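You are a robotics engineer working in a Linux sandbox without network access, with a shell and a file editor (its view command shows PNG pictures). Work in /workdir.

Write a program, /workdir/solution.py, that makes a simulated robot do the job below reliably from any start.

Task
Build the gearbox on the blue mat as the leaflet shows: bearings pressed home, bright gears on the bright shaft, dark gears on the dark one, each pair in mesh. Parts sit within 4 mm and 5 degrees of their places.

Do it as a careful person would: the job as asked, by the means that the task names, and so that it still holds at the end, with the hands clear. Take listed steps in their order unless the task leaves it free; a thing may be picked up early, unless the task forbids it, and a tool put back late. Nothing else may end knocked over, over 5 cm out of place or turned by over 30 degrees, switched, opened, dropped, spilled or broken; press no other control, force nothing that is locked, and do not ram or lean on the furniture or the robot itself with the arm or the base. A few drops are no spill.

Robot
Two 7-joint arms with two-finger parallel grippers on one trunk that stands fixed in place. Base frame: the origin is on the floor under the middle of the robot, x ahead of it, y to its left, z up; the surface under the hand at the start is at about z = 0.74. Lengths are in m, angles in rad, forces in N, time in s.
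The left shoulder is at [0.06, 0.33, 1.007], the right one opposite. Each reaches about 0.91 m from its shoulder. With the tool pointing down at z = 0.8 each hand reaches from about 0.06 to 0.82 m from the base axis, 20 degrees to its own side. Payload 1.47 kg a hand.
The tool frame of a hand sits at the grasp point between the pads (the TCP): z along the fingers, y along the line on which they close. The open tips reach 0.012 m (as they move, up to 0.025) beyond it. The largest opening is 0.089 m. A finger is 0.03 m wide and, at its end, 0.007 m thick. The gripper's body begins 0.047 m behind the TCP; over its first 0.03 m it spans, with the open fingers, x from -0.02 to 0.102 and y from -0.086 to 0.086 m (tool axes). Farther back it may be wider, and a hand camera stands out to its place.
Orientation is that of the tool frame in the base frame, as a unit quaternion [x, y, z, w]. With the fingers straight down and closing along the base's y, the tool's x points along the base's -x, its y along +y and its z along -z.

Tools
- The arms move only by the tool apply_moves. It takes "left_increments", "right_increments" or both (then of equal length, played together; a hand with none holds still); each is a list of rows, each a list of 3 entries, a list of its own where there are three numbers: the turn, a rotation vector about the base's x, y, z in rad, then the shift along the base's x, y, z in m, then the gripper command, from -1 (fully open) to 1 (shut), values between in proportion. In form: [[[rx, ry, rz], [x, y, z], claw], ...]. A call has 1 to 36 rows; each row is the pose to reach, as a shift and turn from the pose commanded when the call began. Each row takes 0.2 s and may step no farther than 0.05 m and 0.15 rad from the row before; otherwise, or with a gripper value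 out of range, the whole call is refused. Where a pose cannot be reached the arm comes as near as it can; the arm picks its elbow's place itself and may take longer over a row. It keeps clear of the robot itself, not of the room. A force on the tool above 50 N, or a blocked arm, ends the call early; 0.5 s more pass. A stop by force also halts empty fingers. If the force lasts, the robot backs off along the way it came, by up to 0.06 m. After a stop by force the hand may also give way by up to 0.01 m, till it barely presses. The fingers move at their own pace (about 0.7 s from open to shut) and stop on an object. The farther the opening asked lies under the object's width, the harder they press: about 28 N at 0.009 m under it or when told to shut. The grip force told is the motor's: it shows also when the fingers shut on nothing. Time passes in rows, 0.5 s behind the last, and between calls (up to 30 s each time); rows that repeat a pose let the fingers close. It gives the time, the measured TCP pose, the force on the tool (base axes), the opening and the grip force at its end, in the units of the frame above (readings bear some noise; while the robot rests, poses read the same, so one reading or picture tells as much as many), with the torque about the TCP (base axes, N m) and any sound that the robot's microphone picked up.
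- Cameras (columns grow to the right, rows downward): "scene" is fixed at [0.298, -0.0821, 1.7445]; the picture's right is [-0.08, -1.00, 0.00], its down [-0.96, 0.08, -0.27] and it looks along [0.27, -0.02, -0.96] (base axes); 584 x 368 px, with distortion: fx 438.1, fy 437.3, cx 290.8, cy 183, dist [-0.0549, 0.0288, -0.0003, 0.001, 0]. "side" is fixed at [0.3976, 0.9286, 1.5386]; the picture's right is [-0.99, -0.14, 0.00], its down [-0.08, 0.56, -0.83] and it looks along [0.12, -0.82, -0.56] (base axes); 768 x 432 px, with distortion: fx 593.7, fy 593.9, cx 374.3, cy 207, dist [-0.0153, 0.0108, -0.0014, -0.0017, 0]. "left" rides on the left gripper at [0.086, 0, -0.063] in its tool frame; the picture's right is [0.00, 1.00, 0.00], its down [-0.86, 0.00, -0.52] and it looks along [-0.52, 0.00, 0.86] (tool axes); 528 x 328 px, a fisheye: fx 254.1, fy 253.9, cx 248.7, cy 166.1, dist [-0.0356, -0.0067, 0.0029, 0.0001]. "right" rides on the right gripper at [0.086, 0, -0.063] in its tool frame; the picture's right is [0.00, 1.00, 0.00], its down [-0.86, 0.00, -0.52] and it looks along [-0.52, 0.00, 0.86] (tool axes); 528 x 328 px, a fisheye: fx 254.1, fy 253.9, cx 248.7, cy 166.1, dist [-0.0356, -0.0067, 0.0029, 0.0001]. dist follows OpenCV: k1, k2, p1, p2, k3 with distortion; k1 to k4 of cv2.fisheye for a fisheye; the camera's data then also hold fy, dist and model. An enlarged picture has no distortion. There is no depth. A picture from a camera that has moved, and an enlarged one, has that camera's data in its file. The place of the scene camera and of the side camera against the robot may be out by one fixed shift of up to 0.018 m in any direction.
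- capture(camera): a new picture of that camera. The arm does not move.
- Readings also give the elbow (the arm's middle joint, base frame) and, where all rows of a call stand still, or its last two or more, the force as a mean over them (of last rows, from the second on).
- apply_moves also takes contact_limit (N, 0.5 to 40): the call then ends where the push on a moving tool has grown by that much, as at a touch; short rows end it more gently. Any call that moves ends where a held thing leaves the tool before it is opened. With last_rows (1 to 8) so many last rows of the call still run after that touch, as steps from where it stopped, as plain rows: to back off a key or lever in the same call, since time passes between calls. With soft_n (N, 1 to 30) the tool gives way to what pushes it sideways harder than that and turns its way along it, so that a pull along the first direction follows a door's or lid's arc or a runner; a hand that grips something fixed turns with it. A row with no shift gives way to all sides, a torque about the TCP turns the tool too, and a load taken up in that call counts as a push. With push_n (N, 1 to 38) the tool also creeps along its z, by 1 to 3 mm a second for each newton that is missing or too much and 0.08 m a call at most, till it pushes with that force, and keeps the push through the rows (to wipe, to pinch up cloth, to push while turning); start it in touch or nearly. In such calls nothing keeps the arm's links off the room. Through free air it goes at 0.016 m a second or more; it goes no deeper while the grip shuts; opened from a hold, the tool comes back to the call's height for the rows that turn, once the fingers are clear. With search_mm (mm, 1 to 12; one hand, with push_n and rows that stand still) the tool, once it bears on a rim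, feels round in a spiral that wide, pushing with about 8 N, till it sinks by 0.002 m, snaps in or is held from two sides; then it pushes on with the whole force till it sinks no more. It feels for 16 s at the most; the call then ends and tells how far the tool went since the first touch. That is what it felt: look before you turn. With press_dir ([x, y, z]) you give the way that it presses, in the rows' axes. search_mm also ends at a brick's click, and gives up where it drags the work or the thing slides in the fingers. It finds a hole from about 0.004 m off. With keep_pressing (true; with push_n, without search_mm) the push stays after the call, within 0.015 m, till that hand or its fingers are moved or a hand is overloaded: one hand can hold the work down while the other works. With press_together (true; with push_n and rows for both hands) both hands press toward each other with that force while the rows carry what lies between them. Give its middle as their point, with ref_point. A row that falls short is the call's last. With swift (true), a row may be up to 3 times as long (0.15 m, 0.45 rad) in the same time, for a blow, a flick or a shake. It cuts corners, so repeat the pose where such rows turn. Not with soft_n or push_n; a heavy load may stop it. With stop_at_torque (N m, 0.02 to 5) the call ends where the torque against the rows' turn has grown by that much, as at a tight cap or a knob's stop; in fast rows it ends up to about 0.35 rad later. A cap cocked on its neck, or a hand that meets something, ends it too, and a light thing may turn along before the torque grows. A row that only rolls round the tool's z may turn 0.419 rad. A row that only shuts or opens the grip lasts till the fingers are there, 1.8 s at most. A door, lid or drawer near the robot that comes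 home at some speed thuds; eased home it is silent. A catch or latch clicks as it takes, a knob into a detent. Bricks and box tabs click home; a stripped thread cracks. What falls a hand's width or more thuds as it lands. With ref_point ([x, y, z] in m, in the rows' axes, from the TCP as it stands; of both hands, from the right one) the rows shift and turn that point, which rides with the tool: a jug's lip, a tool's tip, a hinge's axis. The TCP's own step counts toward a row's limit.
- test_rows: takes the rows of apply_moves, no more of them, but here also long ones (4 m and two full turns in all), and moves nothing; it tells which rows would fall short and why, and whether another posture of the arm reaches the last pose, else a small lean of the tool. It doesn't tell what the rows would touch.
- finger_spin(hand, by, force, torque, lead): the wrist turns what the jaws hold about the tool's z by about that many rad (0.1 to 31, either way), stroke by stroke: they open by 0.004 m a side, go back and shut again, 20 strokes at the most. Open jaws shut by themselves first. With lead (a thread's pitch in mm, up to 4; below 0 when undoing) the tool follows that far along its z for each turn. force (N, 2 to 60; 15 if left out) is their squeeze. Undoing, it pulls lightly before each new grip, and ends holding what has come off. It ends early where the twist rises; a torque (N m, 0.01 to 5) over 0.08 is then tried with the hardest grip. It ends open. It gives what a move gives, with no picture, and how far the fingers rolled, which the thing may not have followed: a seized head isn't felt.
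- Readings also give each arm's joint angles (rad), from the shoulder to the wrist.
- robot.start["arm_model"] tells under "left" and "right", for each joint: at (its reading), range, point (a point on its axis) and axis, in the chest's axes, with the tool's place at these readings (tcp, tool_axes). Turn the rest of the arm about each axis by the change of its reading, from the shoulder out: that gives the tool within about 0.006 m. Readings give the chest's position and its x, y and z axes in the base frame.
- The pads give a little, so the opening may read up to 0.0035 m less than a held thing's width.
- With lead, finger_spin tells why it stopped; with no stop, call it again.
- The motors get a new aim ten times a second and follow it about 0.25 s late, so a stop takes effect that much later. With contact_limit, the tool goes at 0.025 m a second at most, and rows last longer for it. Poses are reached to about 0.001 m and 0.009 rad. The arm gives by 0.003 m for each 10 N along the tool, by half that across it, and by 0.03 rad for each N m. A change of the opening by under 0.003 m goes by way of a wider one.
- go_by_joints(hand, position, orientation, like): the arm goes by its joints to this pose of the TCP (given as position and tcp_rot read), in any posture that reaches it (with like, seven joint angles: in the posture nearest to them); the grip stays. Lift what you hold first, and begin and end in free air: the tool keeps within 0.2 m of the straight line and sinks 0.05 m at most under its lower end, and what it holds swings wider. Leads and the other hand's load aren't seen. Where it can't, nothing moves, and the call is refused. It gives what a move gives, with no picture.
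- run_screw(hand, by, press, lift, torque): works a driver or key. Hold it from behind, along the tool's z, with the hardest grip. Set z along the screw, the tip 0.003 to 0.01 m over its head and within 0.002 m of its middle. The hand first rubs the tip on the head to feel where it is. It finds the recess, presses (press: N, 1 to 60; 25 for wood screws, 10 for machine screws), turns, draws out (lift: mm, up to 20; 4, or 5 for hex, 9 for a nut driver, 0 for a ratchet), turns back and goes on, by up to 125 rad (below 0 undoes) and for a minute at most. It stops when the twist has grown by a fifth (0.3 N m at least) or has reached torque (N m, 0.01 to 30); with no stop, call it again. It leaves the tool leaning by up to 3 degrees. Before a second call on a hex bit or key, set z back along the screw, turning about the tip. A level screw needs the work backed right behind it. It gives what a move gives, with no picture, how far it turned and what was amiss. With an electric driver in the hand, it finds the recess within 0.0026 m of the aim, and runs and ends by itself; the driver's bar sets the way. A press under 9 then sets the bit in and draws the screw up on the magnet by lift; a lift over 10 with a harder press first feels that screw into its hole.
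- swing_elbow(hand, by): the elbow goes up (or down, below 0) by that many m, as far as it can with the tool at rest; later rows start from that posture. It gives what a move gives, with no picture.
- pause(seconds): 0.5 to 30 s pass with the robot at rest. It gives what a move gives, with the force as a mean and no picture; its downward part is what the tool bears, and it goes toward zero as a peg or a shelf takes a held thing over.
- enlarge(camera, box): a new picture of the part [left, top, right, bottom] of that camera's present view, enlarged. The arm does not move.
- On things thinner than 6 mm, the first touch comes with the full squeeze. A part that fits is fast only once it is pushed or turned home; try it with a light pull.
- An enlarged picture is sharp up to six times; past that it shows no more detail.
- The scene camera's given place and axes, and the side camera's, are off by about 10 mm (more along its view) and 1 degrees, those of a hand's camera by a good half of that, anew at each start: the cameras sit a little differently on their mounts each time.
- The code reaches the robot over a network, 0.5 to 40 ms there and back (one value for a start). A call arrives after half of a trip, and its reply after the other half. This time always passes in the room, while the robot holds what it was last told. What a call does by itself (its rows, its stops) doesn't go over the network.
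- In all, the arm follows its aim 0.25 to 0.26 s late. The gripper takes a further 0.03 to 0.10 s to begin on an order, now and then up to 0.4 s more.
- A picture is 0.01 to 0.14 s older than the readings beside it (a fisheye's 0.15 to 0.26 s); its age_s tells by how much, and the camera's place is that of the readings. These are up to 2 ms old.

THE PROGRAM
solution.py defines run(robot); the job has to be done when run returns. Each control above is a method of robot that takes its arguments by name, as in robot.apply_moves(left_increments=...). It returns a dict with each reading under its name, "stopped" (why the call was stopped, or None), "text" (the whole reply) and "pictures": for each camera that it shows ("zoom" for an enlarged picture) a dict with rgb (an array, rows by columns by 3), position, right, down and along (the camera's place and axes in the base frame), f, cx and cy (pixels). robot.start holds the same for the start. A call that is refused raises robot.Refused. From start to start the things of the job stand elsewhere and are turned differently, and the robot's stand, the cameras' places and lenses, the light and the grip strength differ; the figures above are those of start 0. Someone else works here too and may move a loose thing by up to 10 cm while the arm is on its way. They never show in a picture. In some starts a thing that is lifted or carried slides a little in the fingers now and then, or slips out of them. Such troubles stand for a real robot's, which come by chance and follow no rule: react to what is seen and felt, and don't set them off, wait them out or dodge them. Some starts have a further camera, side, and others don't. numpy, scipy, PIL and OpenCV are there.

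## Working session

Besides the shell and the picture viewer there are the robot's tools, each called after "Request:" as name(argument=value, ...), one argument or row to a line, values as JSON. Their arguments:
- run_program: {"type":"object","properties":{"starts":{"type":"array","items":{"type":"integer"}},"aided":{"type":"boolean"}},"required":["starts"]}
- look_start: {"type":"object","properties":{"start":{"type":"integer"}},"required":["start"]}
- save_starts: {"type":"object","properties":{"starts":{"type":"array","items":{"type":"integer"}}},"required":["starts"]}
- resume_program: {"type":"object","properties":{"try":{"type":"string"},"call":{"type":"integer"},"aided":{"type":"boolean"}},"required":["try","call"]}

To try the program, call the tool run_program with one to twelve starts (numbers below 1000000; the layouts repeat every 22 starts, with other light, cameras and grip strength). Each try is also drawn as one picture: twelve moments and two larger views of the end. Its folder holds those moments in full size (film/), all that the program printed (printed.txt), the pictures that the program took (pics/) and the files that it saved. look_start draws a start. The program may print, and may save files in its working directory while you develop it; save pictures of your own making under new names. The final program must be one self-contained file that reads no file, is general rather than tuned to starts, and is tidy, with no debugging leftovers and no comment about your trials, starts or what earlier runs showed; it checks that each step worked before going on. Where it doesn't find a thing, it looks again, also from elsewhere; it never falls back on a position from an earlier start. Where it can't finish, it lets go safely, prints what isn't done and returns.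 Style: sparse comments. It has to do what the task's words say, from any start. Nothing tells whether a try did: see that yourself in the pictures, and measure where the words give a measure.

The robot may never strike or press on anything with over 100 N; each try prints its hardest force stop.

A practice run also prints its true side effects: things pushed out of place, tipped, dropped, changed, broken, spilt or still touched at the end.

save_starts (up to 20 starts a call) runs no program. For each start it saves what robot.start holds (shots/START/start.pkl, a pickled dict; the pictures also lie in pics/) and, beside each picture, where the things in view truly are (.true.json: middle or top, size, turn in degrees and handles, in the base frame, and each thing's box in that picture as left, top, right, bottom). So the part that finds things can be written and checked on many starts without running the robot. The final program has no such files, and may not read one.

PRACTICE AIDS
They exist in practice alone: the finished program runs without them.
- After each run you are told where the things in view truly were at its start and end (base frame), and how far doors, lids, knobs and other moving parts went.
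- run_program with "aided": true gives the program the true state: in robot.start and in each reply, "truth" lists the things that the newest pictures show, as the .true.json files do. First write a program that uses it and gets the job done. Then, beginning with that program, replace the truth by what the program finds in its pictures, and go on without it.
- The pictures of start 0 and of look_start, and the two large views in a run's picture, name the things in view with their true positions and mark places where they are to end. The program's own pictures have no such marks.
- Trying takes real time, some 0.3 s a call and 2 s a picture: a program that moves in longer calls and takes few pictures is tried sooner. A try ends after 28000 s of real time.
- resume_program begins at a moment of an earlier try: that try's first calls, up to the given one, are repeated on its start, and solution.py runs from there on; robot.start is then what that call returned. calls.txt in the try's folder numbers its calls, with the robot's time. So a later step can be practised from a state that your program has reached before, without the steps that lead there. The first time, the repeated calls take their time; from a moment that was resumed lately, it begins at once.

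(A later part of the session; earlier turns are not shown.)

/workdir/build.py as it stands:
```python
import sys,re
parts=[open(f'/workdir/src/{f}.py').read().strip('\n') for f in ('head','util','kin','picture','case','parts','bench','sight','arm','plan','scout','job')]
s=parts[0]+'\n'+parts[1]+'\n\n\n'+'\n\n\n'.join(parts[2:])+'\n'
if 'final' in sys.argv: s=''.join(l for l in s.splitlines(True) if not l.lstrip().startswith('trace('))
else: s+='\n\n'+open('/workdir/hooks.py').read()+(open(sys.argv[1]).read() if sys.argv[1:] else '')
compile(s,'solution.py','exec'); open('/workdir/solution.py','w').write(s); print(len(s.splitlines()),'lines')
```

Request:
run_program(
  starts=[1118,1101,1102,1103,1106,1107,1108],
  aided=true,
)

```text
start 1118: the program ran to its end; ended at 988 s after 559 calls; force stops 0; side effects: none; picture: runs/037_start1118/film.png
truly, at the start (base frame, m): long bright shaft middle [0.728, -0.301, 0.796], turned -89.0 degrees; dark shaft middle [0.729, -0.347, 0.791], turned -89.0 degrees; short yellow-plated spindle middle [0.554, -0.332, 0.771], turned -78.0 degrees; shift drum middle [0.574, -0.404, 0.782], turned -45.0 degrees; bronze thrust collar middle [0.5, -0.364, 0.744], turned -120.0 degrees; bronze thrust collar middle [0.52, -0.421, 0.744], turned 71.0 degrees; bright red-ringed gear middle [0.482, -0.198, 0.746], turned 139.0 degrees; dark red-ringed gear middle [0.56, 0.227, 0.746], turned 4.0 degrees; bright yellow-ringed gear middle [0.719, -0.174, 0.746], turned -91.0 degrees; dark yellow-ringed gear middle [0.426, -0.106, 0.746], turned 25.0 degrees; bright green-ringed gear middle [0.745, 0.166, 0.746], turned 179.0 degrees; dark green-ringed gear middle [0.593, -0.271, 0.746], turned 52.0 degrees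; bright blue-ringed gear middle [0.556, 0.06, 0.746], turned -53.0 degrees; dark blue-ringed gear middle [0.715, 0.015, 0.746], turned 45.0 degrees; white-ringed kick pinion middle [0.648, 0.193, 0.746], turned 14.0 degrees; ball bearing middle [0.519, -0.491, 0.745], turned -167.0 degrees
truly, at the end (base frame, m): long bright shaft middle [0.604, -0.13, 0.813], turned -88.0 degrees; dark shaft middle [0.604, -0.169, 0.808], turned -88.0 degrees; short yellow-plated spindle middle [0.631, -0.208, 0.793], turned -70.0 degrees; shift drum middle [0.654, -0.145, 0.804], turned -105.0 degrees; bronze thrust collar middle [0.604, -0.13, 0.837], turned -120.0 degrees; hollow dowel middle [0.659, -0.23, 0.795], turned -84.0 degrees; bronze thrust collar middle [0.604, -0.169, 0.837], turned 71.0 degrees; hollow dowel middle [0.563, -0.106, 0.795], turned 57.0 degrees; bright red-ringed gear middle [0.604, -0.13, 0.791], turned 155.0 degrees; dark red-ringed gear middle [0.604, -0.169, 0.791], turned 4.0 degrees; bright yellow-ringed gear middle [0.604, -0.13, 0.803], turned -62.0 degrees; dark yellow-ringed gear middle [0.604, -0.169, 0.803], turned 78.0 degrees; bright green-ringed gear middle [0.604, -0.13, 0.815], turned 57.0 degrees; dark green-ringed gear middle [0.604, -0.169, 0.815], turned 82.0 degrees; bright blue-ringed gear middle [0.604, -0.13, 0.827], turned -69.0 degrees; dark blue-ringed gear middle [0.604, -0.169, 0.827], turned 113.0 degrees
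The bearing: it is not where it was seen.
The gearbox is built.

start 1101: the program ran to its end; ended at 936 s after 575 calls; force stops 0; side effects: none; picture: runs/037_start1101/film.png
truly, at the start (base frame, m): long bright shaft middle [0.716, -0.333, 0.796], turned -97.0 degrees; dark shaft middle [0.71, -0.378, 0.791], turned -97.0 degrees; short yellow-plated spindle middle [0.655, -0.412, 0.781], turned -178.0 degrees; shift drum middle [0.482, -0.377, 0.782], turned -75.0 degrees; bronze thrust collar middle [0.522, -0.323, 0.744], turned -173.0 degrees; bronze thrust collar middle [0.702, -0.238, 0.744], turned -39.0 degrees; hollow dowel middle [0.436, -0.266, 0.75], turned 107.0 degrees; bright red-ringed gear middle [0.619, 0.03, 0.746], turned 168.0 degrees; dark red-ringed gear middle [0.638, 0.141, 0.746], turned -94.0 degrees; bright yellow-ringed gear middle [0.42, 0.069, 0.746], turned 17.0 degrees; dark yellow-ringed gear middle [0.685, 0.051, 0.746], turned 175.0 degrees; bright green-ringed gear middle [0.732, 0.228, 0.746], turned -85.0 degrees; dark green-ringed gear middle [0.451, -0.17, 0.746], turned 72.0 degrees; bright blue-ringed gear middle [0.404, -0.007, 0.746], turned -12.0 degrees; dark blue-ringed gear middle [0.543, 0.075, 0.746], turned -87.0 degrees; white-ringed kick pinion middle [0.885, 0.173, 0.746], turned 24.0 degrees
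truly, at the end (base frame, m): long bright shaft middle [0.604, -0.13, 0.813], turned -100.0 degrees; dark shaft middle [0.604, -0.169, 0.808], turned -95.0 degrees; short yellow-plated spindle middle [0.631, -0.208, 0.793], turned -179.0 degrees; shift drum middle [0.654, -0.145, 0.804], turned -46.0 degrees; bronze thrust collar middle [0.604, -0.13, 0.837], turned -172.0 degrees; hollow dowel middle [0.563, -0.106, 0.795], turned -108.0 degrees; bronze thrust collar middle [0.604, -0.17, 0.837], turned -40.0 degrees; hollow dowel middle [0.659, -0.23, 0.795], turned 108.0 degrees; bright red-ringed gear middle [0.604, -0.13, 0.791], turned 172.0 degrees; dark red-ringed gear middle [0.604, -0.169, 0.791], turned -61.0 degrees; bright yellow-ringed gear middle [0.604, -0.13, 0.803], turned 31.0 degrees; dark yellow-ringed gear middle [0.604, -0.169, 0.803], turned -152.0 degrees; bright green-ringed gear middle [0.604, -0.13, 0.815], turned -56.0 degrees; dark green-ringed gear middle [0.604, -0.169, 0.815], turned 131.0 degrees; bright blue-ringed gear middle [0.604, -0.13, 0.827], turned -19.0 degrees; dark blue-ringed gear middle [0.604, -0.17, 0.827], turned -65.0 degrees
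The bearing: the fingers did not close on it.
The gearbox is built.

start 1102: the program ran to its end; ended at 888 s after 553 calls; force stops 0; side effects: none; picture: runs/037_start1102/film.png
truly, at the start (base frame, m): long bright shaft middle [0.695, -0.263, 0.796], turned -87.0 degrees; dark shaft middle [0.698, -0.309, 0.791], turned -87.0 degrees; short yellow-plated spindle middle [0.592, -0.308, 0.771], turned 147.0 degrees; shift drum middle [0.432, -0.276, 0.782], turned 69.0 degrees; bronze thrust collar middle [0.717, -0.142, 0.744], turned 18.0 degrees; hollow dowel middle [0.567, 0.002, 0.75], turned -21.0 degrees; bronze thrust collar middle [0.574, -0.258, 0.744], turned 139.0 degrees; hollow dowel middle [0.726, -0.051, 0.75], turned -99.0 degrees; bright red-ringed gear middle [0.389, 0.042, 0.746], turned 31.0 degrees; dark red-ringed gear middle [0.473, -0.034, 0.746], turned 34.0 degrees; bright yellow-ringed gear middle [0.578, 0.063, 0.746], turned -74.0 degrees; dark yellow-ringed gear middle [0.64, 0.171, 0.746], turned -119.0 degrees; bright green-ringed gear middle [0.727, 0.154, 0.746], turned 5.0 degrees; dark green-ringed gear middle [0.66, 0.011, 0.746], turned -175.0 degrees; bright blue-ringed gear middle [0.401, -0.149, 0.746], turned 149.0 degrees; dark blue-ringed gear middle [0.349, 0.132, 0.746], turned 65.0 degrees
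truly, at the end (base frame, m): long bright shaft middle [0.604, -0.13, 0.813], turned -85.0 degrees; dark shaft middle [0.604, -0.169, 0.808], turned -85.0 degrees; short yellow-plated spindle middle [0.631, -0.209, 0.793], turned 138.0 degrees; shift drum middle [0.654, -0.145, 0.804], turned 65.0 degrees; bronze thrust collar middle [0.604, -0.17, 0.837], turned 12.0 degrees; hollow dowel middle [0.563, -0.106, 0.795], turned -23.0 degrees; bronze thrust collar middle [0.604, -0.129, 0.837], turned 143.0 degrees; hollow dowel middle [0.659, -0.23, 0.795], turned -16.0 degrees; bright red-ringed gear middle [0.604, -0.129, 0.791], turned 37.0 degrees; dark red-ringed gear middle [0.604, -0.169, 0.791], turned 43.0 degrees; bright yellow-ringed gear middle [0.604, -0.129, 0.803], turned -81.0 degrees; dark yellow-ringed gear middle [0.604, -0.169, 0.803], turned -96.0 degrees; bright green-ringed gear middle [0.604, -0.129, 0.815], turned -136.0 degrees; dark green-ringed gear middle [0.605, -0.169, 0.815], turned -148.0 degrees; bright blue-ringed gear middle [0.604, -0.13, 0.827], turned 152.0 degrees; dark blue-ringed gear middle [0.604, -0.17, 0.827], turned 4.0 degrees
The dark blue gear: the fingers did not close on it.
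The gearbox is built.

start 1103: the program ran to its end; ended at 1008 s after 588 calls; force stops 0; side effects: none; picture: runs/037_start1103/film.png
truly, at the start (base frame, m): long bright shaft middle [0.773, -0.248, 0.796], turned -90.0 degrees; dark shaft middle [0.773, -0.294, 0.791], turned -90.0 degrees; short yellow-plated spindle middle [0.514, -0.39, 0.771], turned 167.0 degrees; shift drum middle [0.643, -0.4, 0.782], turned -4.0 degrees; bronze thrust collar middle [0.59, -0.252, 0.744], turned 116.0 degrees; hollow dowel middle [0.667, -0.341, 0.75], turned 138.0 degrees; bronze thrust collar middle [0.662, -0.246, 0.744], turned 9.0 degrees; hollow dowel middle [0.386, -0.158, 0.75], turned 178.0 degrees; bright red-ringed gear middle [0.726, 0.134, 0.746], turned -52.0 degrees; dark red-ringed gear middle [0.491, 0.171, 0.746], turned -8.0 degrees; bright yellow-ringed gear middle [0.758, 0.06, 0.746], turned 104.0 degrees; dark yellow-ringed gear middle [0.874, 0.205, 0.746], turned -7.0 degrees; bright green-ringed gear middle [0.618, 0.167, 0.746], turned 171.0 degrees; dark green-ringed gear middle [0.573, 0.083, 0.746], turned -154.0 degrees; bright blue-ringed gear middle [0.486, -0.136, 0.746], turned 33.0 degrees; dark blue-ringed gear middle [0.653, 0.079, 0.746], turned -32.0 degrees
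truly, at the end (base frame, m): long bright shaft middle [0.654, -0.08, 0.813], turned -85.0 degrees; dark shaft middle [0.654, -0.12, 0.808], turned -90.0 degrees; short yellow-plated spindle middle [0.681, -0.159, 0.793], turned -166.0 degrees; shift drum middle [0.704, -0.095, 0.804], turned 72.0 degrees; bronze thrust collar middle [0.654, -0.12, 0.837], turned 116.0 degrees; hollow dowel middle [0.613, -0.056, 0.795], turned 159.0 degrees; bronze thrust collar middle [0.654, -0.08, 0.837], turned 8.0 degrees; hollow dowel middle [0.709, -0.18, 0.795], turned 178.0 degrees; bright red-ringed gear middle [0.653, -0.08, 0.791], turned -142.0 degrees; dark red-ringed gear middle [0.654, -0.12, 0.791], turned -8.0 degrees; bright yellow-ringed gear middle [0.654, -0.08, 0.803], turned -7.0 degrees; dark yellow-ringed gear middle [0.654, -0.12, 0.803], turned -8.0 degrees; bright green-ringed gear middle [0.653, -0.08, 0.815], turned -154.0 degrees; dark green-ringed gear middle [0.654, -0.12, 0.815], turned -176.0 degrees; bright blue-ringed gear middle [0.654, -0.08, 0.827], turned -8.0 degrees; dark blue-ringed gear middle [0.654, -0.12, 0.827], turned -25.0 degrees
The gearbox is built.

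start 1106: the program ran to its end; ended at 1009 s after 603 calls; force stops 0; side effects: none; picture: runs/037_start1106/film.png
truly, at the start (base frame, m): long bright shaft middle [0.715, -0.313, 0.796], turned -90.0 degrees; dark shaft middle [0.715, -0.359, 0.791], turned -90.0 degrees; short yellow-plated spindle middle [0.46, -0.416, 0.771], turned -132.0 degrees; shift drum middle [0.601, -0.338, 0.782], turned -121.0 degrees; bronze thrust collar middle [0.426, -0.186, 0.744], turned 175.0 degrees; bronze thrust collar middle [0.458, -0.233, 0.744], turned 125.0 degrees; hollow dowel middle [0.422, -0.391, 0.75], turned 153.0 degrees; bright red-ringed gear middle [0.618, 0.218, 0.746], turned -100.0 degrees; dark red-ringed gear middle [0.535, 0.154, 0.746], turned -91.0 degrees; bright yellow-ringed gear middle [0.416, 0.053, 0.746], turned -137.0 degrees; dark yellow-ringed gear middle [0.69, 0.099, 0.746], turned 136.0 degrees; bright green-ringed gear middle [0.784, 0.138, 0.746], turned -97.0 degrees; dark green-ringed gear middle [0.736, 0.018, 0.746], turned -76.0 degrees; bright blue-ringed gear middle [0.431, -0.048, 0.746], turned -40.0 degrees; dark blue-ringed gear middle [0.525, 0.035, 0.746], turned -6.0 degrees; white-ringed kick pinion middle [0.69, 0.183, 0.746], turned 14.0 degrees
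truly, at the end (base frame, m): long bright shaft middle [0.604, -0.13, 0.813], turned -88.0 degrees; dark shaft middle [0.604, -0.169, 0.808], turned -91.0 degrees; short yellow-plated spindle middle [0.631, -0.209, 0.793], turned -132.0 degrees; shift drum middle [0.654, -0.145, 0.804], turned -158.0 degrees; bronze thrust collar middle [0.604, -0.169, 0.837], turned 170.0 degrees; hollow dowel middle [0.563, -0.106, 0.795], turned 47.0 degrees; bronze thrust collar middle [0.604, -0.13, 0.837], turned 125.0 degrees; hollow dowel middle [0.659, -0.23, 0.795], turned 159.0 degrees; bright red-ringed gear middle [0.604, -0.13, 0.791], turned 132.0 degrees; dark red-ringed gear middle [0.604, -0.17, 0.791], turned -114.0 degrees; bright yellow-ringed gear middle [0.603, -0.13, 0.803], turned -155.0 degrees; dark yellow-ringed gear middle [0.604, -0.17, 0.803], turned -127.0 degrees; bright green-ringed gear middle [0.604, -0.13, 0.815], turned -123.0 degrees; dark green-ringed gear middle [0.604, -0.17, 0.815], turned -39.0 degrees; bright blue-ringed gear middle [0.604, -0.13, 0.827], turned -42.0 degrees; dark blue-ringed gear middle [0.604, -0.17, 0.827], turned 13.0 degrees
The bright green gear: it is not where it was seen.
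The gearbox is built.

start 1107: the program ran to its end; ended at 1044 s after 627 calls; force stops 0; side effects: none; picture: runs/037_start1107/film.png
truly, at the start (base frame, m): long bright shaft middle [0.721, -0.239, 0.796], turned -88.0 degrees; dark shaft middle [0.723, -0.285, 0.791], turned -88.0 degrees; short yellow-plated spindle middle [0.476, -0.324, 0.771], turned -77.0 degrees; shift drum middle [0.706, -0.45, 0.782], turned 137.0 degrees; bronze thrust collar middle [0.515, -0.204, 0.744], turned 132.0 degrees; hollow dowel middle [0.553, -0.423, 0.75], turned 173.0 degrees; bronze thrust collar middle [0.471, -0.247, 0.744], turned 102.0 degrees; hollow dowel middle [0.591, -0.205, 0.75], turned 70.0 degrees; bright red-ringed gear middle [0.748, 0.196, 0.746], turned 102.0 degrees; dark red-ringed gear middle [0.403, 0.085, 0.746], turned -90.0 degrees; bright yellow-ringed gear middle [0.428, 0.195, 0.746], turned 41.0 degrees; dark yellow-ringed gear middle [0.572, 0.151, 0.746], turned -170.0 degrees; bright green-ringed gear middle [0.726, 0.278, 0.746], turned 28.0 degrees; dark green-ringed gear middle [0.466, -0.028, 0.746], turned 45.0 degrees; bright blue-ringed gear middle [0.668, 0.141, 0.746], turned -149.0 degrees; dark blue-ringed gear middle [0.586, 0.078, 0.746], turned -123.0 degrees
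truly, at the end (base frame, m): long bright shaft middle [0.604, -0.08, 0.813], turned -86.0 degrees; dark shaft middle [0.604, -0.119, 0.808], turned -87.0 degrees; short yellow-plated spindle middle [0.632, -0.158, 0.793], turned -77.0 degrees; shift drum middle [0.654, -0.095, 0.804], turned -125.0 degrees; bronze thrust collar middle [0.604, -0.08, 0.837], turned 135.0 degrees; hollow dowel middle [0.659, -0.18, 0.795], turned 54.0 degrees; bronze thrust collar middle [0.604, -0.119, 0.837], turned 114.0 degrees; hollow dowel middle [0.563, -0.056, 0.795], turned 48.0 degrees; bright red-ringed gear middle [0.604, -0.079, 0.791], turned 100.0 degrees; dark red-ringed gear middle [0.604, -0.119, 0.791], turned -76.0 degrees; bright yellow-ringed gear middle [0.604, -0.079, 0.803], turned 38.0 degrees; dark yellow-ringed gear middle [0.604, -0.119, 0.803], turned -63.0 degrees; bright green-ringed gear middle [0.604, -0.079, 0.815], turned 52.0 degrees; dark green-ringed gear middle [0.604, -0.119, 0.815], turned 84.0 degrees; bright blue-ringed gear middle [0.604, -0.08, 0.827], turned -107.0 degrees; dark blue-ringed gear middle [0.604, -0.119, 0.827], turned -154.0 degrees
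The bearing: the fingers did not close on it.
The bright red gear: it sits badly in the fingers.
The dark yellow gear: the right arm was stopped on its way: stopped (right hand): the held thing left the tool; the commanded pose is now the measured one.
The gearbox is built.

start 1108: the program ran to its end; ended at 1078 s after 638 calls; force stops 0; side effects: none; picture: runs/037_start1108/film.png
truly, at the start (base frame, m): long bright shaft middle [0.73, -0.264, 0.796], turned -100.0 degrees; dark shaft middle [0.722, -0.309, 0.791], turned -100.0 degrees; short yellow-plated spindle middle [0.581, -0.245, 0.771], turned 50.0 degrees; shift drum middle [0.505, -0.297, 0.782], turned -71.0 degrees; bronze thrust collar middle [0.364, -0.164, 0.744], turned -127.0 degrees; hollow dowel middle [0.61, -0.417, 0.75], turned -39.0 degrees; bronze thrust collar middle [0.536, -0.413, 0.744], turned 75.0 degrees; hollow dowel middle [0.695, -0.136, 0.75], turned -141.0 degrees; bright red-ringed gear middle [0.856, 0.137, 0.746], turned -68.0 degrees; dark red-ringed gear middle [0.384, 0.193, 0.746], turned -160.0 degrees; bright yellow-ringed gear middle [0.682, 0.009, 0.746], turned 169.0 degrees; dark yellow-ringed gear middle [0.437, -0.088, 0.746], turned 20.0 degrees; bright green-ringed gear middle [0.52, 0.022, 0.746], turned -179.0 degrees; dark green-ringed gear middle [0.53, -0.127, 0.746], turned 82.0 degrees; bright blue-ringed gear middle [0.596, 0.142, 0.746], turned -124.0 degrees; dark blue-ringed gear middle [0.394, 0.008, 0.746], turned 159.0 degrees
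truly, at the end (base frame, m): long bright shaft middle [0.604, -0.13, 0.813], turned -99.0 degrees; dark shaft middle [0.604, -0.169, 0.808], turned -98.0 degrees; short yellow-plated spindle middle [0.631, -0.208, 0.793], turned 57.0 degrees; shift drum middle [0.654, -0.145, 0.804], turned -71.0 degrees; bronze thrust collar middle [0.604, -0.13, 0.837], turned -128.0 degrees; hollow dowel middle [0.659, -0.23, 0.795], turned -38.0 degrees; bronze thrust collar middle [0.604, -0.17, 0.837], turned -179.0 degrees; hollow dowel middle [0.563, -0.106, 0.795], turned -48.0 degrees; bright red-ringed gear middle [0.604, -0.129, 0.791], turned 134.0 degrees; dark red-ringed gear middle [0.604, -0.169, 0.791], turned 71.0 degrees; bright yellow-ringed gear middle [0.604, -0.13, 0.803], turned 169.0 degrees; dark yellow-ringed gear middle [0.604, -0.17, 0.803], turned -39.0 degrees; bright green-ringed gear middle [0.604, -0.129, 0.815], turned 163.0 degrees; dark green-ringed gear middle [0.604, -0.169, 0.815], turned 8.0 degrees; bright blue-ringed gear middle [0.604, -0.13, 0.827], turned -158.0 degrees; dark blue-ringed gear middle [0.604, -0.169, 0.827], turned 106.0 degrees
The dark red gear: the right arm was stopped on its way: stopped (right hand): the held thing left the tool; the commanded pose is now the measured one.
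The bright green gear: the right arm was stopped on its way: stopped (right hand): the held thing left the tool; the commanded pose is now the measured one.
The collar: the right arm was stopped on its way: stopped (right hand): the held thing left the tool; the commanded pose is now the measured one.
The gearbox is built.
```

```bash
cd /workdir && timeout 60 python tmp/sum.py 037 | cut -c1-260
```

```text
== 037_start1101 936s #575 p155 END real 814.88 cpu 110.48 MB 277
  survey: search x13
  [p19] bearing 0: lowered x2
  [p29] bearing 0: right c2.9, "the fingers did not close on it."
  [p31] bearing 1: right c3.2
  [p40] b shaft 0: hover p42 0.33 ['0.07', '0.7'], replanned
  [p46] d shaft 0: replanned, lowered x2
  [p52] spindle 0: lowered x2
  [p72] kick pinion 0: left c6.1, short, replanned
  [p75] kick pinion 1: replanned
  [p81] b yellow 0: replanned
  [p87] d yellow 0: short, replanned
  [p93] b green 0: left c3.0, replanned
  [p103] d green 0: heard: pop, heard: snap, twisted, lowered x2
  [p127] collar 0: replanned
  [p133] shift drum 0: short, replanned, lowered x2
  [p141] dowel 0: right c2.3
== 037_start1102 888s #553 p154 END real 784.53 cpu 96.40 MB 263
  survey: search x8
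  [p16] bearing 0: replanned
  [p24] bearing 0: replanned
  [p32] b shaft 0: replanned
  [p38] d shaft 0: replanned x2, lowered x2
  [p45] spindle 0: lowered x2
  [p69] kick pinion 1: twisted, lowered x2
  [p81] d yellow 0: twisted, lowered x2
  [p87] b green 0: right c2.5
  [p93] d green 0: TRUTH off, replanned
  [p99] b blue 0: replanned
  [p105] d blue 0: "the fingers did not close on it."
  [p126] shift drum 0: lowered x4
  [p136] dowel 0: short, slipped, lowered x2
  [p148] dowel 0: replanned
== 037_start1103 1008s #588 p165 END real 893.15 cpu 114.85 MB 269
  survey: search x8
  [p17] bearing 0: short, replanned
  [p25] bearing 0: short
  [p33] b shaft 0: short, replanned x2, lowered x2
  [p40] d shaft 0: lowered x2
  [p52] b red 0: right c2.6, replanned
  [p64] kick pinion 0: left c3.0, replanned
  [p74] b yellow 0: replanned
  [p84] d yellow 1: replanned
  [p108] d blue 0: look p111 0.00, replanned
  [p115] collar 0: short, replanned
  [p121] collar 0: replanned
  [p133] dowel 0: hover p135 0.61 ['-0.49', '1.81'], lowered x7
== 037_start1106 1009s #603 p167 END real 970.72 cpu 191.30 MB 433
  survey: search x20, combed x19, examined
  [p28] bearing 0: replanned
  [p36] bearing 0: replanned x2, lowered x2
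  [p48] b shaft 0: slipped
  [p56] d shaft 0: short, lowered x2
  [p62] spindle 0: replanned
  [p68] b red 0: short, replanned
  [p74] d red 0: hover p76 0.80 ['-1.7', '1.34']
  [p80] kick pinion 0: left c3.0, hover p82 0.67 ['-1.74', '0.34'], replanned
  [p106] b green 1: hover p108 0.02 ['-0.94', '-3.95'], "it is not where it was seen."
  [p108] b green 2: search, replanned
  [p115] d green 0: short
  [p127] d blue 0: short
  [p145] shift drum 0: replanned, lowered x2
  [p153] dowel 0: replanned
== 037_start1107 1044s #627 p171 END real 947.49 cpu 143.72 MB 274
  survey: search x8
  [p18] bearing 0: "the fingers did not close on it."
  [p28] bearing 0: hover p31 0.75 ['0.73', '-2.38']
  [p37] b shaft 0: short, replanned x2, slipped
  [p46] d shaft 0: replanned x2
  [p53] spindle 0: lowered x2
  [p61] b red 0: left c3.2, look p64 0.36, replanned
  [p66] b red 1: replanned x2, "it sits badly in the fingers."
  [p77] d red 0: replanned
  [p84] kick pinion 0: left c3.0, hover p86 0.69 ['0.74', '2.02']
  [p88] kick pinion 1: replanned
  [p94] b yellow 0: short, replanned x2
  [p101] d yellow 0: replanned, "the held thing left the tool; the commanded p"
  [p104] d yellow 1: search, TRUTH off, replanned
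  [p111] b green 0: left c3.0, short, TRUTH off, replanned
  [p115] b green 1: TRUTH off, replanned
  [p139] collar 0: replanned
  [p145] collar 0: replanned
  [p151] shift drum 0: hover p153 0.36 ['0.4', '-1.04'], replanned
  [p164] dowel 0: replanned
== 037_start1108 1078s #638 p184 END real 1003.77 cpu 185.30 MB 393
  survey: search x17, combed x2, examined x3
  [p33] bearing 0: look p36 0.00, lowered x2
  [p43] b shaft 0: replanned, lowered x2
  [p49] d shaft 0: lowered x2
  [p55] spindle 0: look p58 0.00, replanned
  [p62] b red 0: left c5.6, short, TRUTH off, replanned
  [p72] d red 0: heard: thud, "the held thing left the tool; the commanded p"
  [p75] d red 1: search
  [p82] kick pinion 0: right c2.7, replanned x2, slipped, lowered x2
  [p94] b yellow 0: hover p96 0.84 ['0.79', '-3.12']
  [p106] b green 0: "the held thing left the tool; the commanded p"
  [p109] b green 1: search x12, combed x9
  [p125] d green 0: twisted, lowered x2
  [p137] d blue 0: examined
  [p146] collar 0: examined
  [p154] collar 0: "the held thing left the tool; the commanded p"
  [p157] collar 1: search
  [p164] shift drum 0: replanned
== 037_start1118 988s #559 p154 END real 889.39 cpu 153.44 MB 288
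  survey: search x5
  [p15] bearing 0: right c2.5
  [p23] bearing 0: hover p25 0.00 ['3.2', '-4.'], "it is not where it was seen."
  [p25] bearing 1: search
  [p64] kick pinion 0: right c2.7
  [p76] d yellow 0: examined
  [p85] b green 0: right c3.2, above p91 0.77 -2.66
  [p132] dowel 2: hover p134 None
  [p142] dowel 0: search
```

View /workdir/runs/037_start1108/film.png

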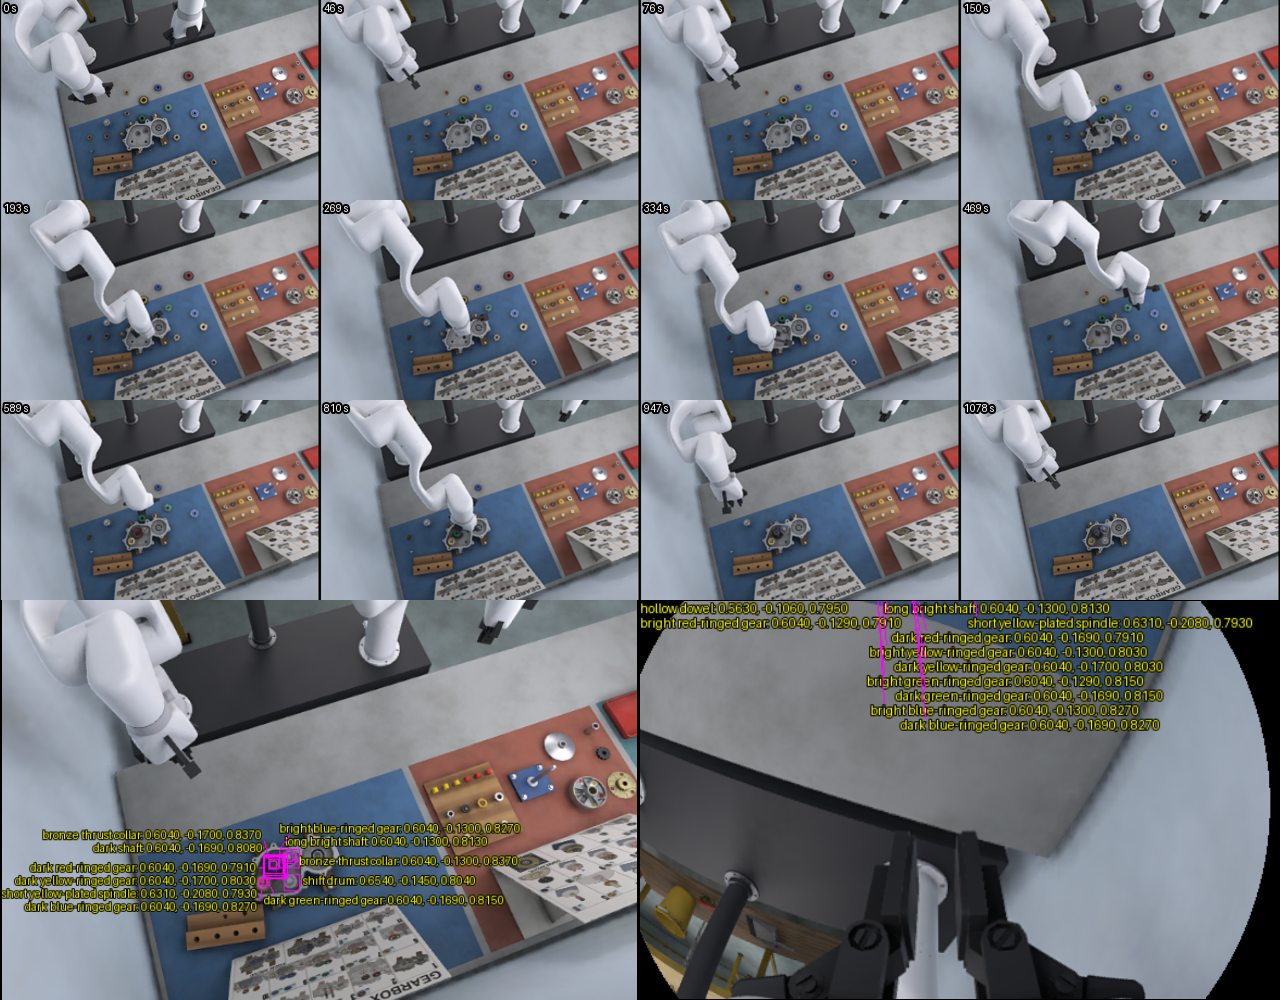

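```bash
cd /workdir && sel(){ awk -v a=$2 -v b=$3 '{p=substr($3,2)+0} p>=a && p<=b' runs/$1/log.txt | grep -vE " (loose|joints|case offset) " | cut -c1-200; }; sel 037_start1103 134 158; echo =====; sel 037_start1107 66 72; echo ...; sel 037_start1107 105 119
```

```text
853s #500 p134 plan dowel@[ 668.4 -341.1  750. ] s0.73x10 right c0.2 [c0.1 yaw1.44 p-0.00 o20 d0.0] [c0.0 yaw1.83 p-0.00 o14 d0.0] held[ 0.  0. 36.] p0.00 out[0. 0.] to [614. -57. 785.] t0.00
856s #503 p135 hover dowel@[ 667.9 -339.3  750.1] s0.61x1 [-0.49  1.81  0.19]
860s #505 p135 gripped 10.20 10.00 [0.4 0.  0.3] [ 0.16  0.7  -0.21  1.63  0.19  0.83  1.57]
860s #506 p136 held [-1.18 -0.    0.24] look 0.55 [ 1.79 -0.12 -0.6 ] 0.28
873s #517 p137 load 0.55 0.59 0.59 [ 0.19 -0.03 -0.24] -0.28
880s #520 p138 lowered True 11.77 [ 0.56 -0.16 -0.4 ] [ 0.39  1.63 -2.14]
880s #521 p139 load 0.55 0.60 0.62 [ 0.41 -0.01 -0.52] -0.24
888s #522 p139 rubbed 0.00 [-3.4  1.2  2.7]
889s #524 p140 load 0.55 0.59 0.60 [ 0.19 -0.02 -0.23] -0.24
891s #526 p141 lowered True 8.04 [ 1.22 -0.71 -0.6 ] [-2.42  3.05  1.69]
891s #527 p142 load 0.55 0.57 0.60 [ 0.28 -0.02 -0.42] -0.27
899s #528 p142 rubbed 0.10 [-2.7  1.2  2.8]
900s #530 p143 load 0.55 0.60 0.62 [ 0.24 -0.02 -0.35] -0.34
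903s #532 p144 lowered True 8.56 [ 0.12 -0.07 -0.1 ] [-2.85  2.47  1.13]
903s #533 p145 load 0.55 0.57 0.61 [ 0.34  0.01 -0.49] -0.23
911s #534 p145 rubbed 2.80 [-1.7 -1.1  0.1]
912s #536 p146 load 0.55 0.60 0.61 [ 0.14 -0.03 -0.17] -0.15
915s #538 p147 lowered True 8.06 [ 0.34 -0.12 -0.6 ] [-1.45  1.66  1.84]
915s #539 p148 load 0.55 0.57 0.61 [ 0.36 -0.   -0.51] -0.32
923s #540 p148 rubbed 0.00 [-1.3 -0.7  2.8]
924s #542 p149 load 0.55 0.55 0.60 [ 0.32 -0.02 -0.47] -0.30
926s #544 p150 lowered True 6.93 [ 0.09  0.44 -1.1 ] [-1.81  1.27  3.02]
926s #545 p151 load 0.55 0.56 0.58 [-0.01 -0.05 -0.05] -0.28
934s #546 p151 rubbed 0.00 [-2.7  0.8  2.8]
935s #548 p152 load 0.55 0.60 0.62 [ 0.2  -0.02 -0.29] -0.26
935s #549 p153   truth hollow dowel [ 1.39  1.47 -0.19] tilt 1
938s #550 p153 lowered True 8.19 [ 0.34 -0.53 -1.3 ] [-3.24  2.66  1.81]
938s #551 p154 load 0.55 0.56 0.59 [ 0.25 -0.02 -0.4 ] -0.22
946s #552 p154 rubbed 0.10 [-2.7  1.3  3.1]
947s #554 p155 load 0.55 0.59 0.61 [ 0.24 -0.03 -0.31] -0.14
949s #556 p156 lowered True 9.53 [0.11 0.75 0.8 ] [-3.91  2.66  0.51]
949s #557 p157 load 0.55 0.56 0.61 [ 0.18 -0.01 -0.36] -0.42
957s #558 p157 rubbed 9.20 [-1.  -0.1  2.7]
963s #561 p158 above dowel@[613.9 -56.9 796.2] s0.63x1 [-0.03 -0.36  1.23]
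963s #561 p158 STEP dowel 0
=====
349s #208 p66   truth bright red-ringed gear [ 1.73  1.61 -1.22] tilt 4
349s #208 p66 load 0.45 0.45 0.47 [-0.8   0.08  0.61] -0.30
353s #209 p66 lowered False 0.00 [ 0.    0.26 -2.71] [-0.53 -1.49  0.86]
357s #211 p66 STEP bright red gear 1
361s #214 p67 plan bred@[487.   46.6 746.3] s0.57x3 right c0.9 [c0.0 yaw3.80 p-0.00 o37 d0.0] [c0.9 yaw3.93 p-0.00 o31 d7.5] held[ 0.  0. 28.] p0.00 out[0. 0.] to [603. -80. 785.] t0.00
371s #217 p68 hover bred@[485.9  46.8 746.6] s0.83x1 [-1.12  0.24  0.24]
375s #219 p68 gripped 26.40 26.60 [-0.3  0.7 -0.1] [ 0.7   0.6   0.02  1.82 -0.02  0.72  0.09]
375s #220 p69   truth bright red-ringed gear [ 1.67 -0.03 -1.91] tilt 1
375s #220 p69 held [ 0.08  0.   -2.47] look 0.67 [ 0.73  0.27 -0.6 ] 0.29
378s #221 p69 replanned None None
378s #221 p69 PRINT The bright red gear: it sits badly in the fingers.
379s #223 p70 load 0.67 0.65 0.66 [ 0.5   0.01 -0.39] 0.12
379s #223 p70 replanned [c0.2 yaw3.80 p-0.00 o31 d1.5] bred@[487.6  47.9 746.3]
381s #225 p71 load 0.67 0.64 0.65 [ 0.31  0.05 -0.29] -0.07
385s #226 p71 lowered True 1.77 [-0.6 -0.2 -0.3] [ 0.95 -0.43  0.35]
389s #228 p71 STEP bright red gear 2
390s #230 p72 plan bred@[488.9  47.  746.3] s0.56x3 right c0.9 [c0.0 yaw4.19 p-0.00 o37 d0.0] [c0.9 yaw4.19 p-0.00 o31 d7.5] held[ 0.  0. 28.] p0.00 out[0. 0.] to [603. -80. 785.] t0.00
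...
612s #365 p106 plan dyellow@[535.6 162.4 746.3] s0.95x2 right c0.0 [c0.0 yaw4.19 p-0.00 o62 d0.0] [c0.0 yaw4.32 p-0.00 o56 d0.0] held[ 0.  0. 25.] p0.00 out[0. 0.] to [ 603. -120.  797.] t0.00
616s #368 p107 hover dyellow@[535.4 162.4 746.6] s0.84x1 [-0.26 -0.08  0.26]
620s #370 p107 gripped 51.60 51.80 [ 0.1 -0.6  0.4] [ 0.79  0.99  0.02  1.12 -0.02  1.03 -0.23]
620s #371 p108   truth dark yellow-ringed gear [3.02 0.85 1.55] tilt 179
620s #371 p108 held [1.67 0.   0.97] look 0.94 [-0.49  0.05  0.59] -0.03
623s #372 p108 replanned [c0.0 yaw4.45 p-0.00 o56 d0.0] dyellow@[ 603.2 -119.7  803.3]
632s #382 p109 load 0.94 0.88 0.88 [0.01 0.01 0.  ] 0.01
638s #385 p110 lowered False 0.00 [-3.67 -0.57  0.5 ] [1.13 0.49 1.4 ]
644s #388 p111 above dyellow@[ 603.3 -119.8  802.8] s0.77x1 [ 0.08 -0.17 -0.55]
644s #388 p111 STEP bright green gear 0
650s #391 p112 plan bgreen@[726.6 279.5 746.3] s0.77x5 left c3.0 [c0.0 yaw1.05 p-0.00 o49 d0.0] [c0.0 yaw1.05 p-0.00 o44 d0.0] held[ 0.  0. 27.] p0.00 out[0. 0.] to [488.  60. 740.] t0.00
654s #394 p113 hover bgreen@[726.6 279.6 746.6] s0.74x1 [0.03 0.11 0.26]
658s #395 p113 short [0.35 4.33 0.26] [ 0.06  0.93  0.04  1.23 -0.04  0.98 -2.  ]
659s #397 p113 gripped 39.20 39.20 [0.1 0.1 0.3] [ 0.05  0.93  0.04  1.24 -0.04  0.98 -2.  ]
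659s #398 p114   truth bright green-ringed gear [ 3.16 -0.33  0.28] tilt 0
659s #398 p114 held [ 1.79  0.   -0.3 ] look 0.63 [-0.25  0.4   0.26] 0.20
663s #399 p114 replanned [c0.0 yaw1.05 p-0.00 o44 d0.0] bgreen@[487.6  59.6 746.3]
672s #408 p115   truth bright green-ringed gear [ 2.2  -0.16  0.98] tilt 1
672s #408 p115 load 0.63 0.63 0.64 [-0.1   0.02  0.1 ] 0.06
676s #409 p115 lowered True 2.16 [0.28 0.88 0.  ] [-0.39 -1.35  0.34]
680s #411 p115 STEP bright green gear 1
684s #414 p116 plan bgreen@[486.8  58.8 746.3] s0.58x3 right c0.0 [c0.0 yaw3.80 p-0.00 o49 d0.0] [c0.0 yaw3.93 p-0.00 o44 d0.0] held[ 0.  0. 27.] p0.00 out[0. 0.] to [603. -80. 809.] t0.00
687s #417 p117 hover bgreen@[486.6  58.5 746.6] s0.82x1 [-0.24 -0.21  0.26]
691s #419 p117 gripped 38.90 39.20 [-0.2 -0.7 -0.2] [ 0.72  0.62  0.02  1.78 -0.02  0.74  0.09]
691s #420 p118   truth bright green-ringed gear [ 3.18 -0.05 -0.45] tilt 1
691s #420 p118 held [ 1.78 -0.   -1.04] look 0.76 [-0.5  -0.08  0.38] 0.26
695s #421 p118 replanned [c0.0 yaw4.06 p0.00 o44 d0.0] bgreen@[603.1 -79.9 815.3]
701s #429 p119 load 0.76 0.72 0.73 [ 0.03  0.03 -0.07] -0.07
```

```bash
cd /workdir && python build.py final && cmp solution.py final_0845.py && echo same && grep -cE "trace|open\(|pickle|truth" solution.py; md5sum solution.py
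```

```text
2306 lines
same
0
830af5bf64256f7f3537cc397ff5bf23  solution.py
```

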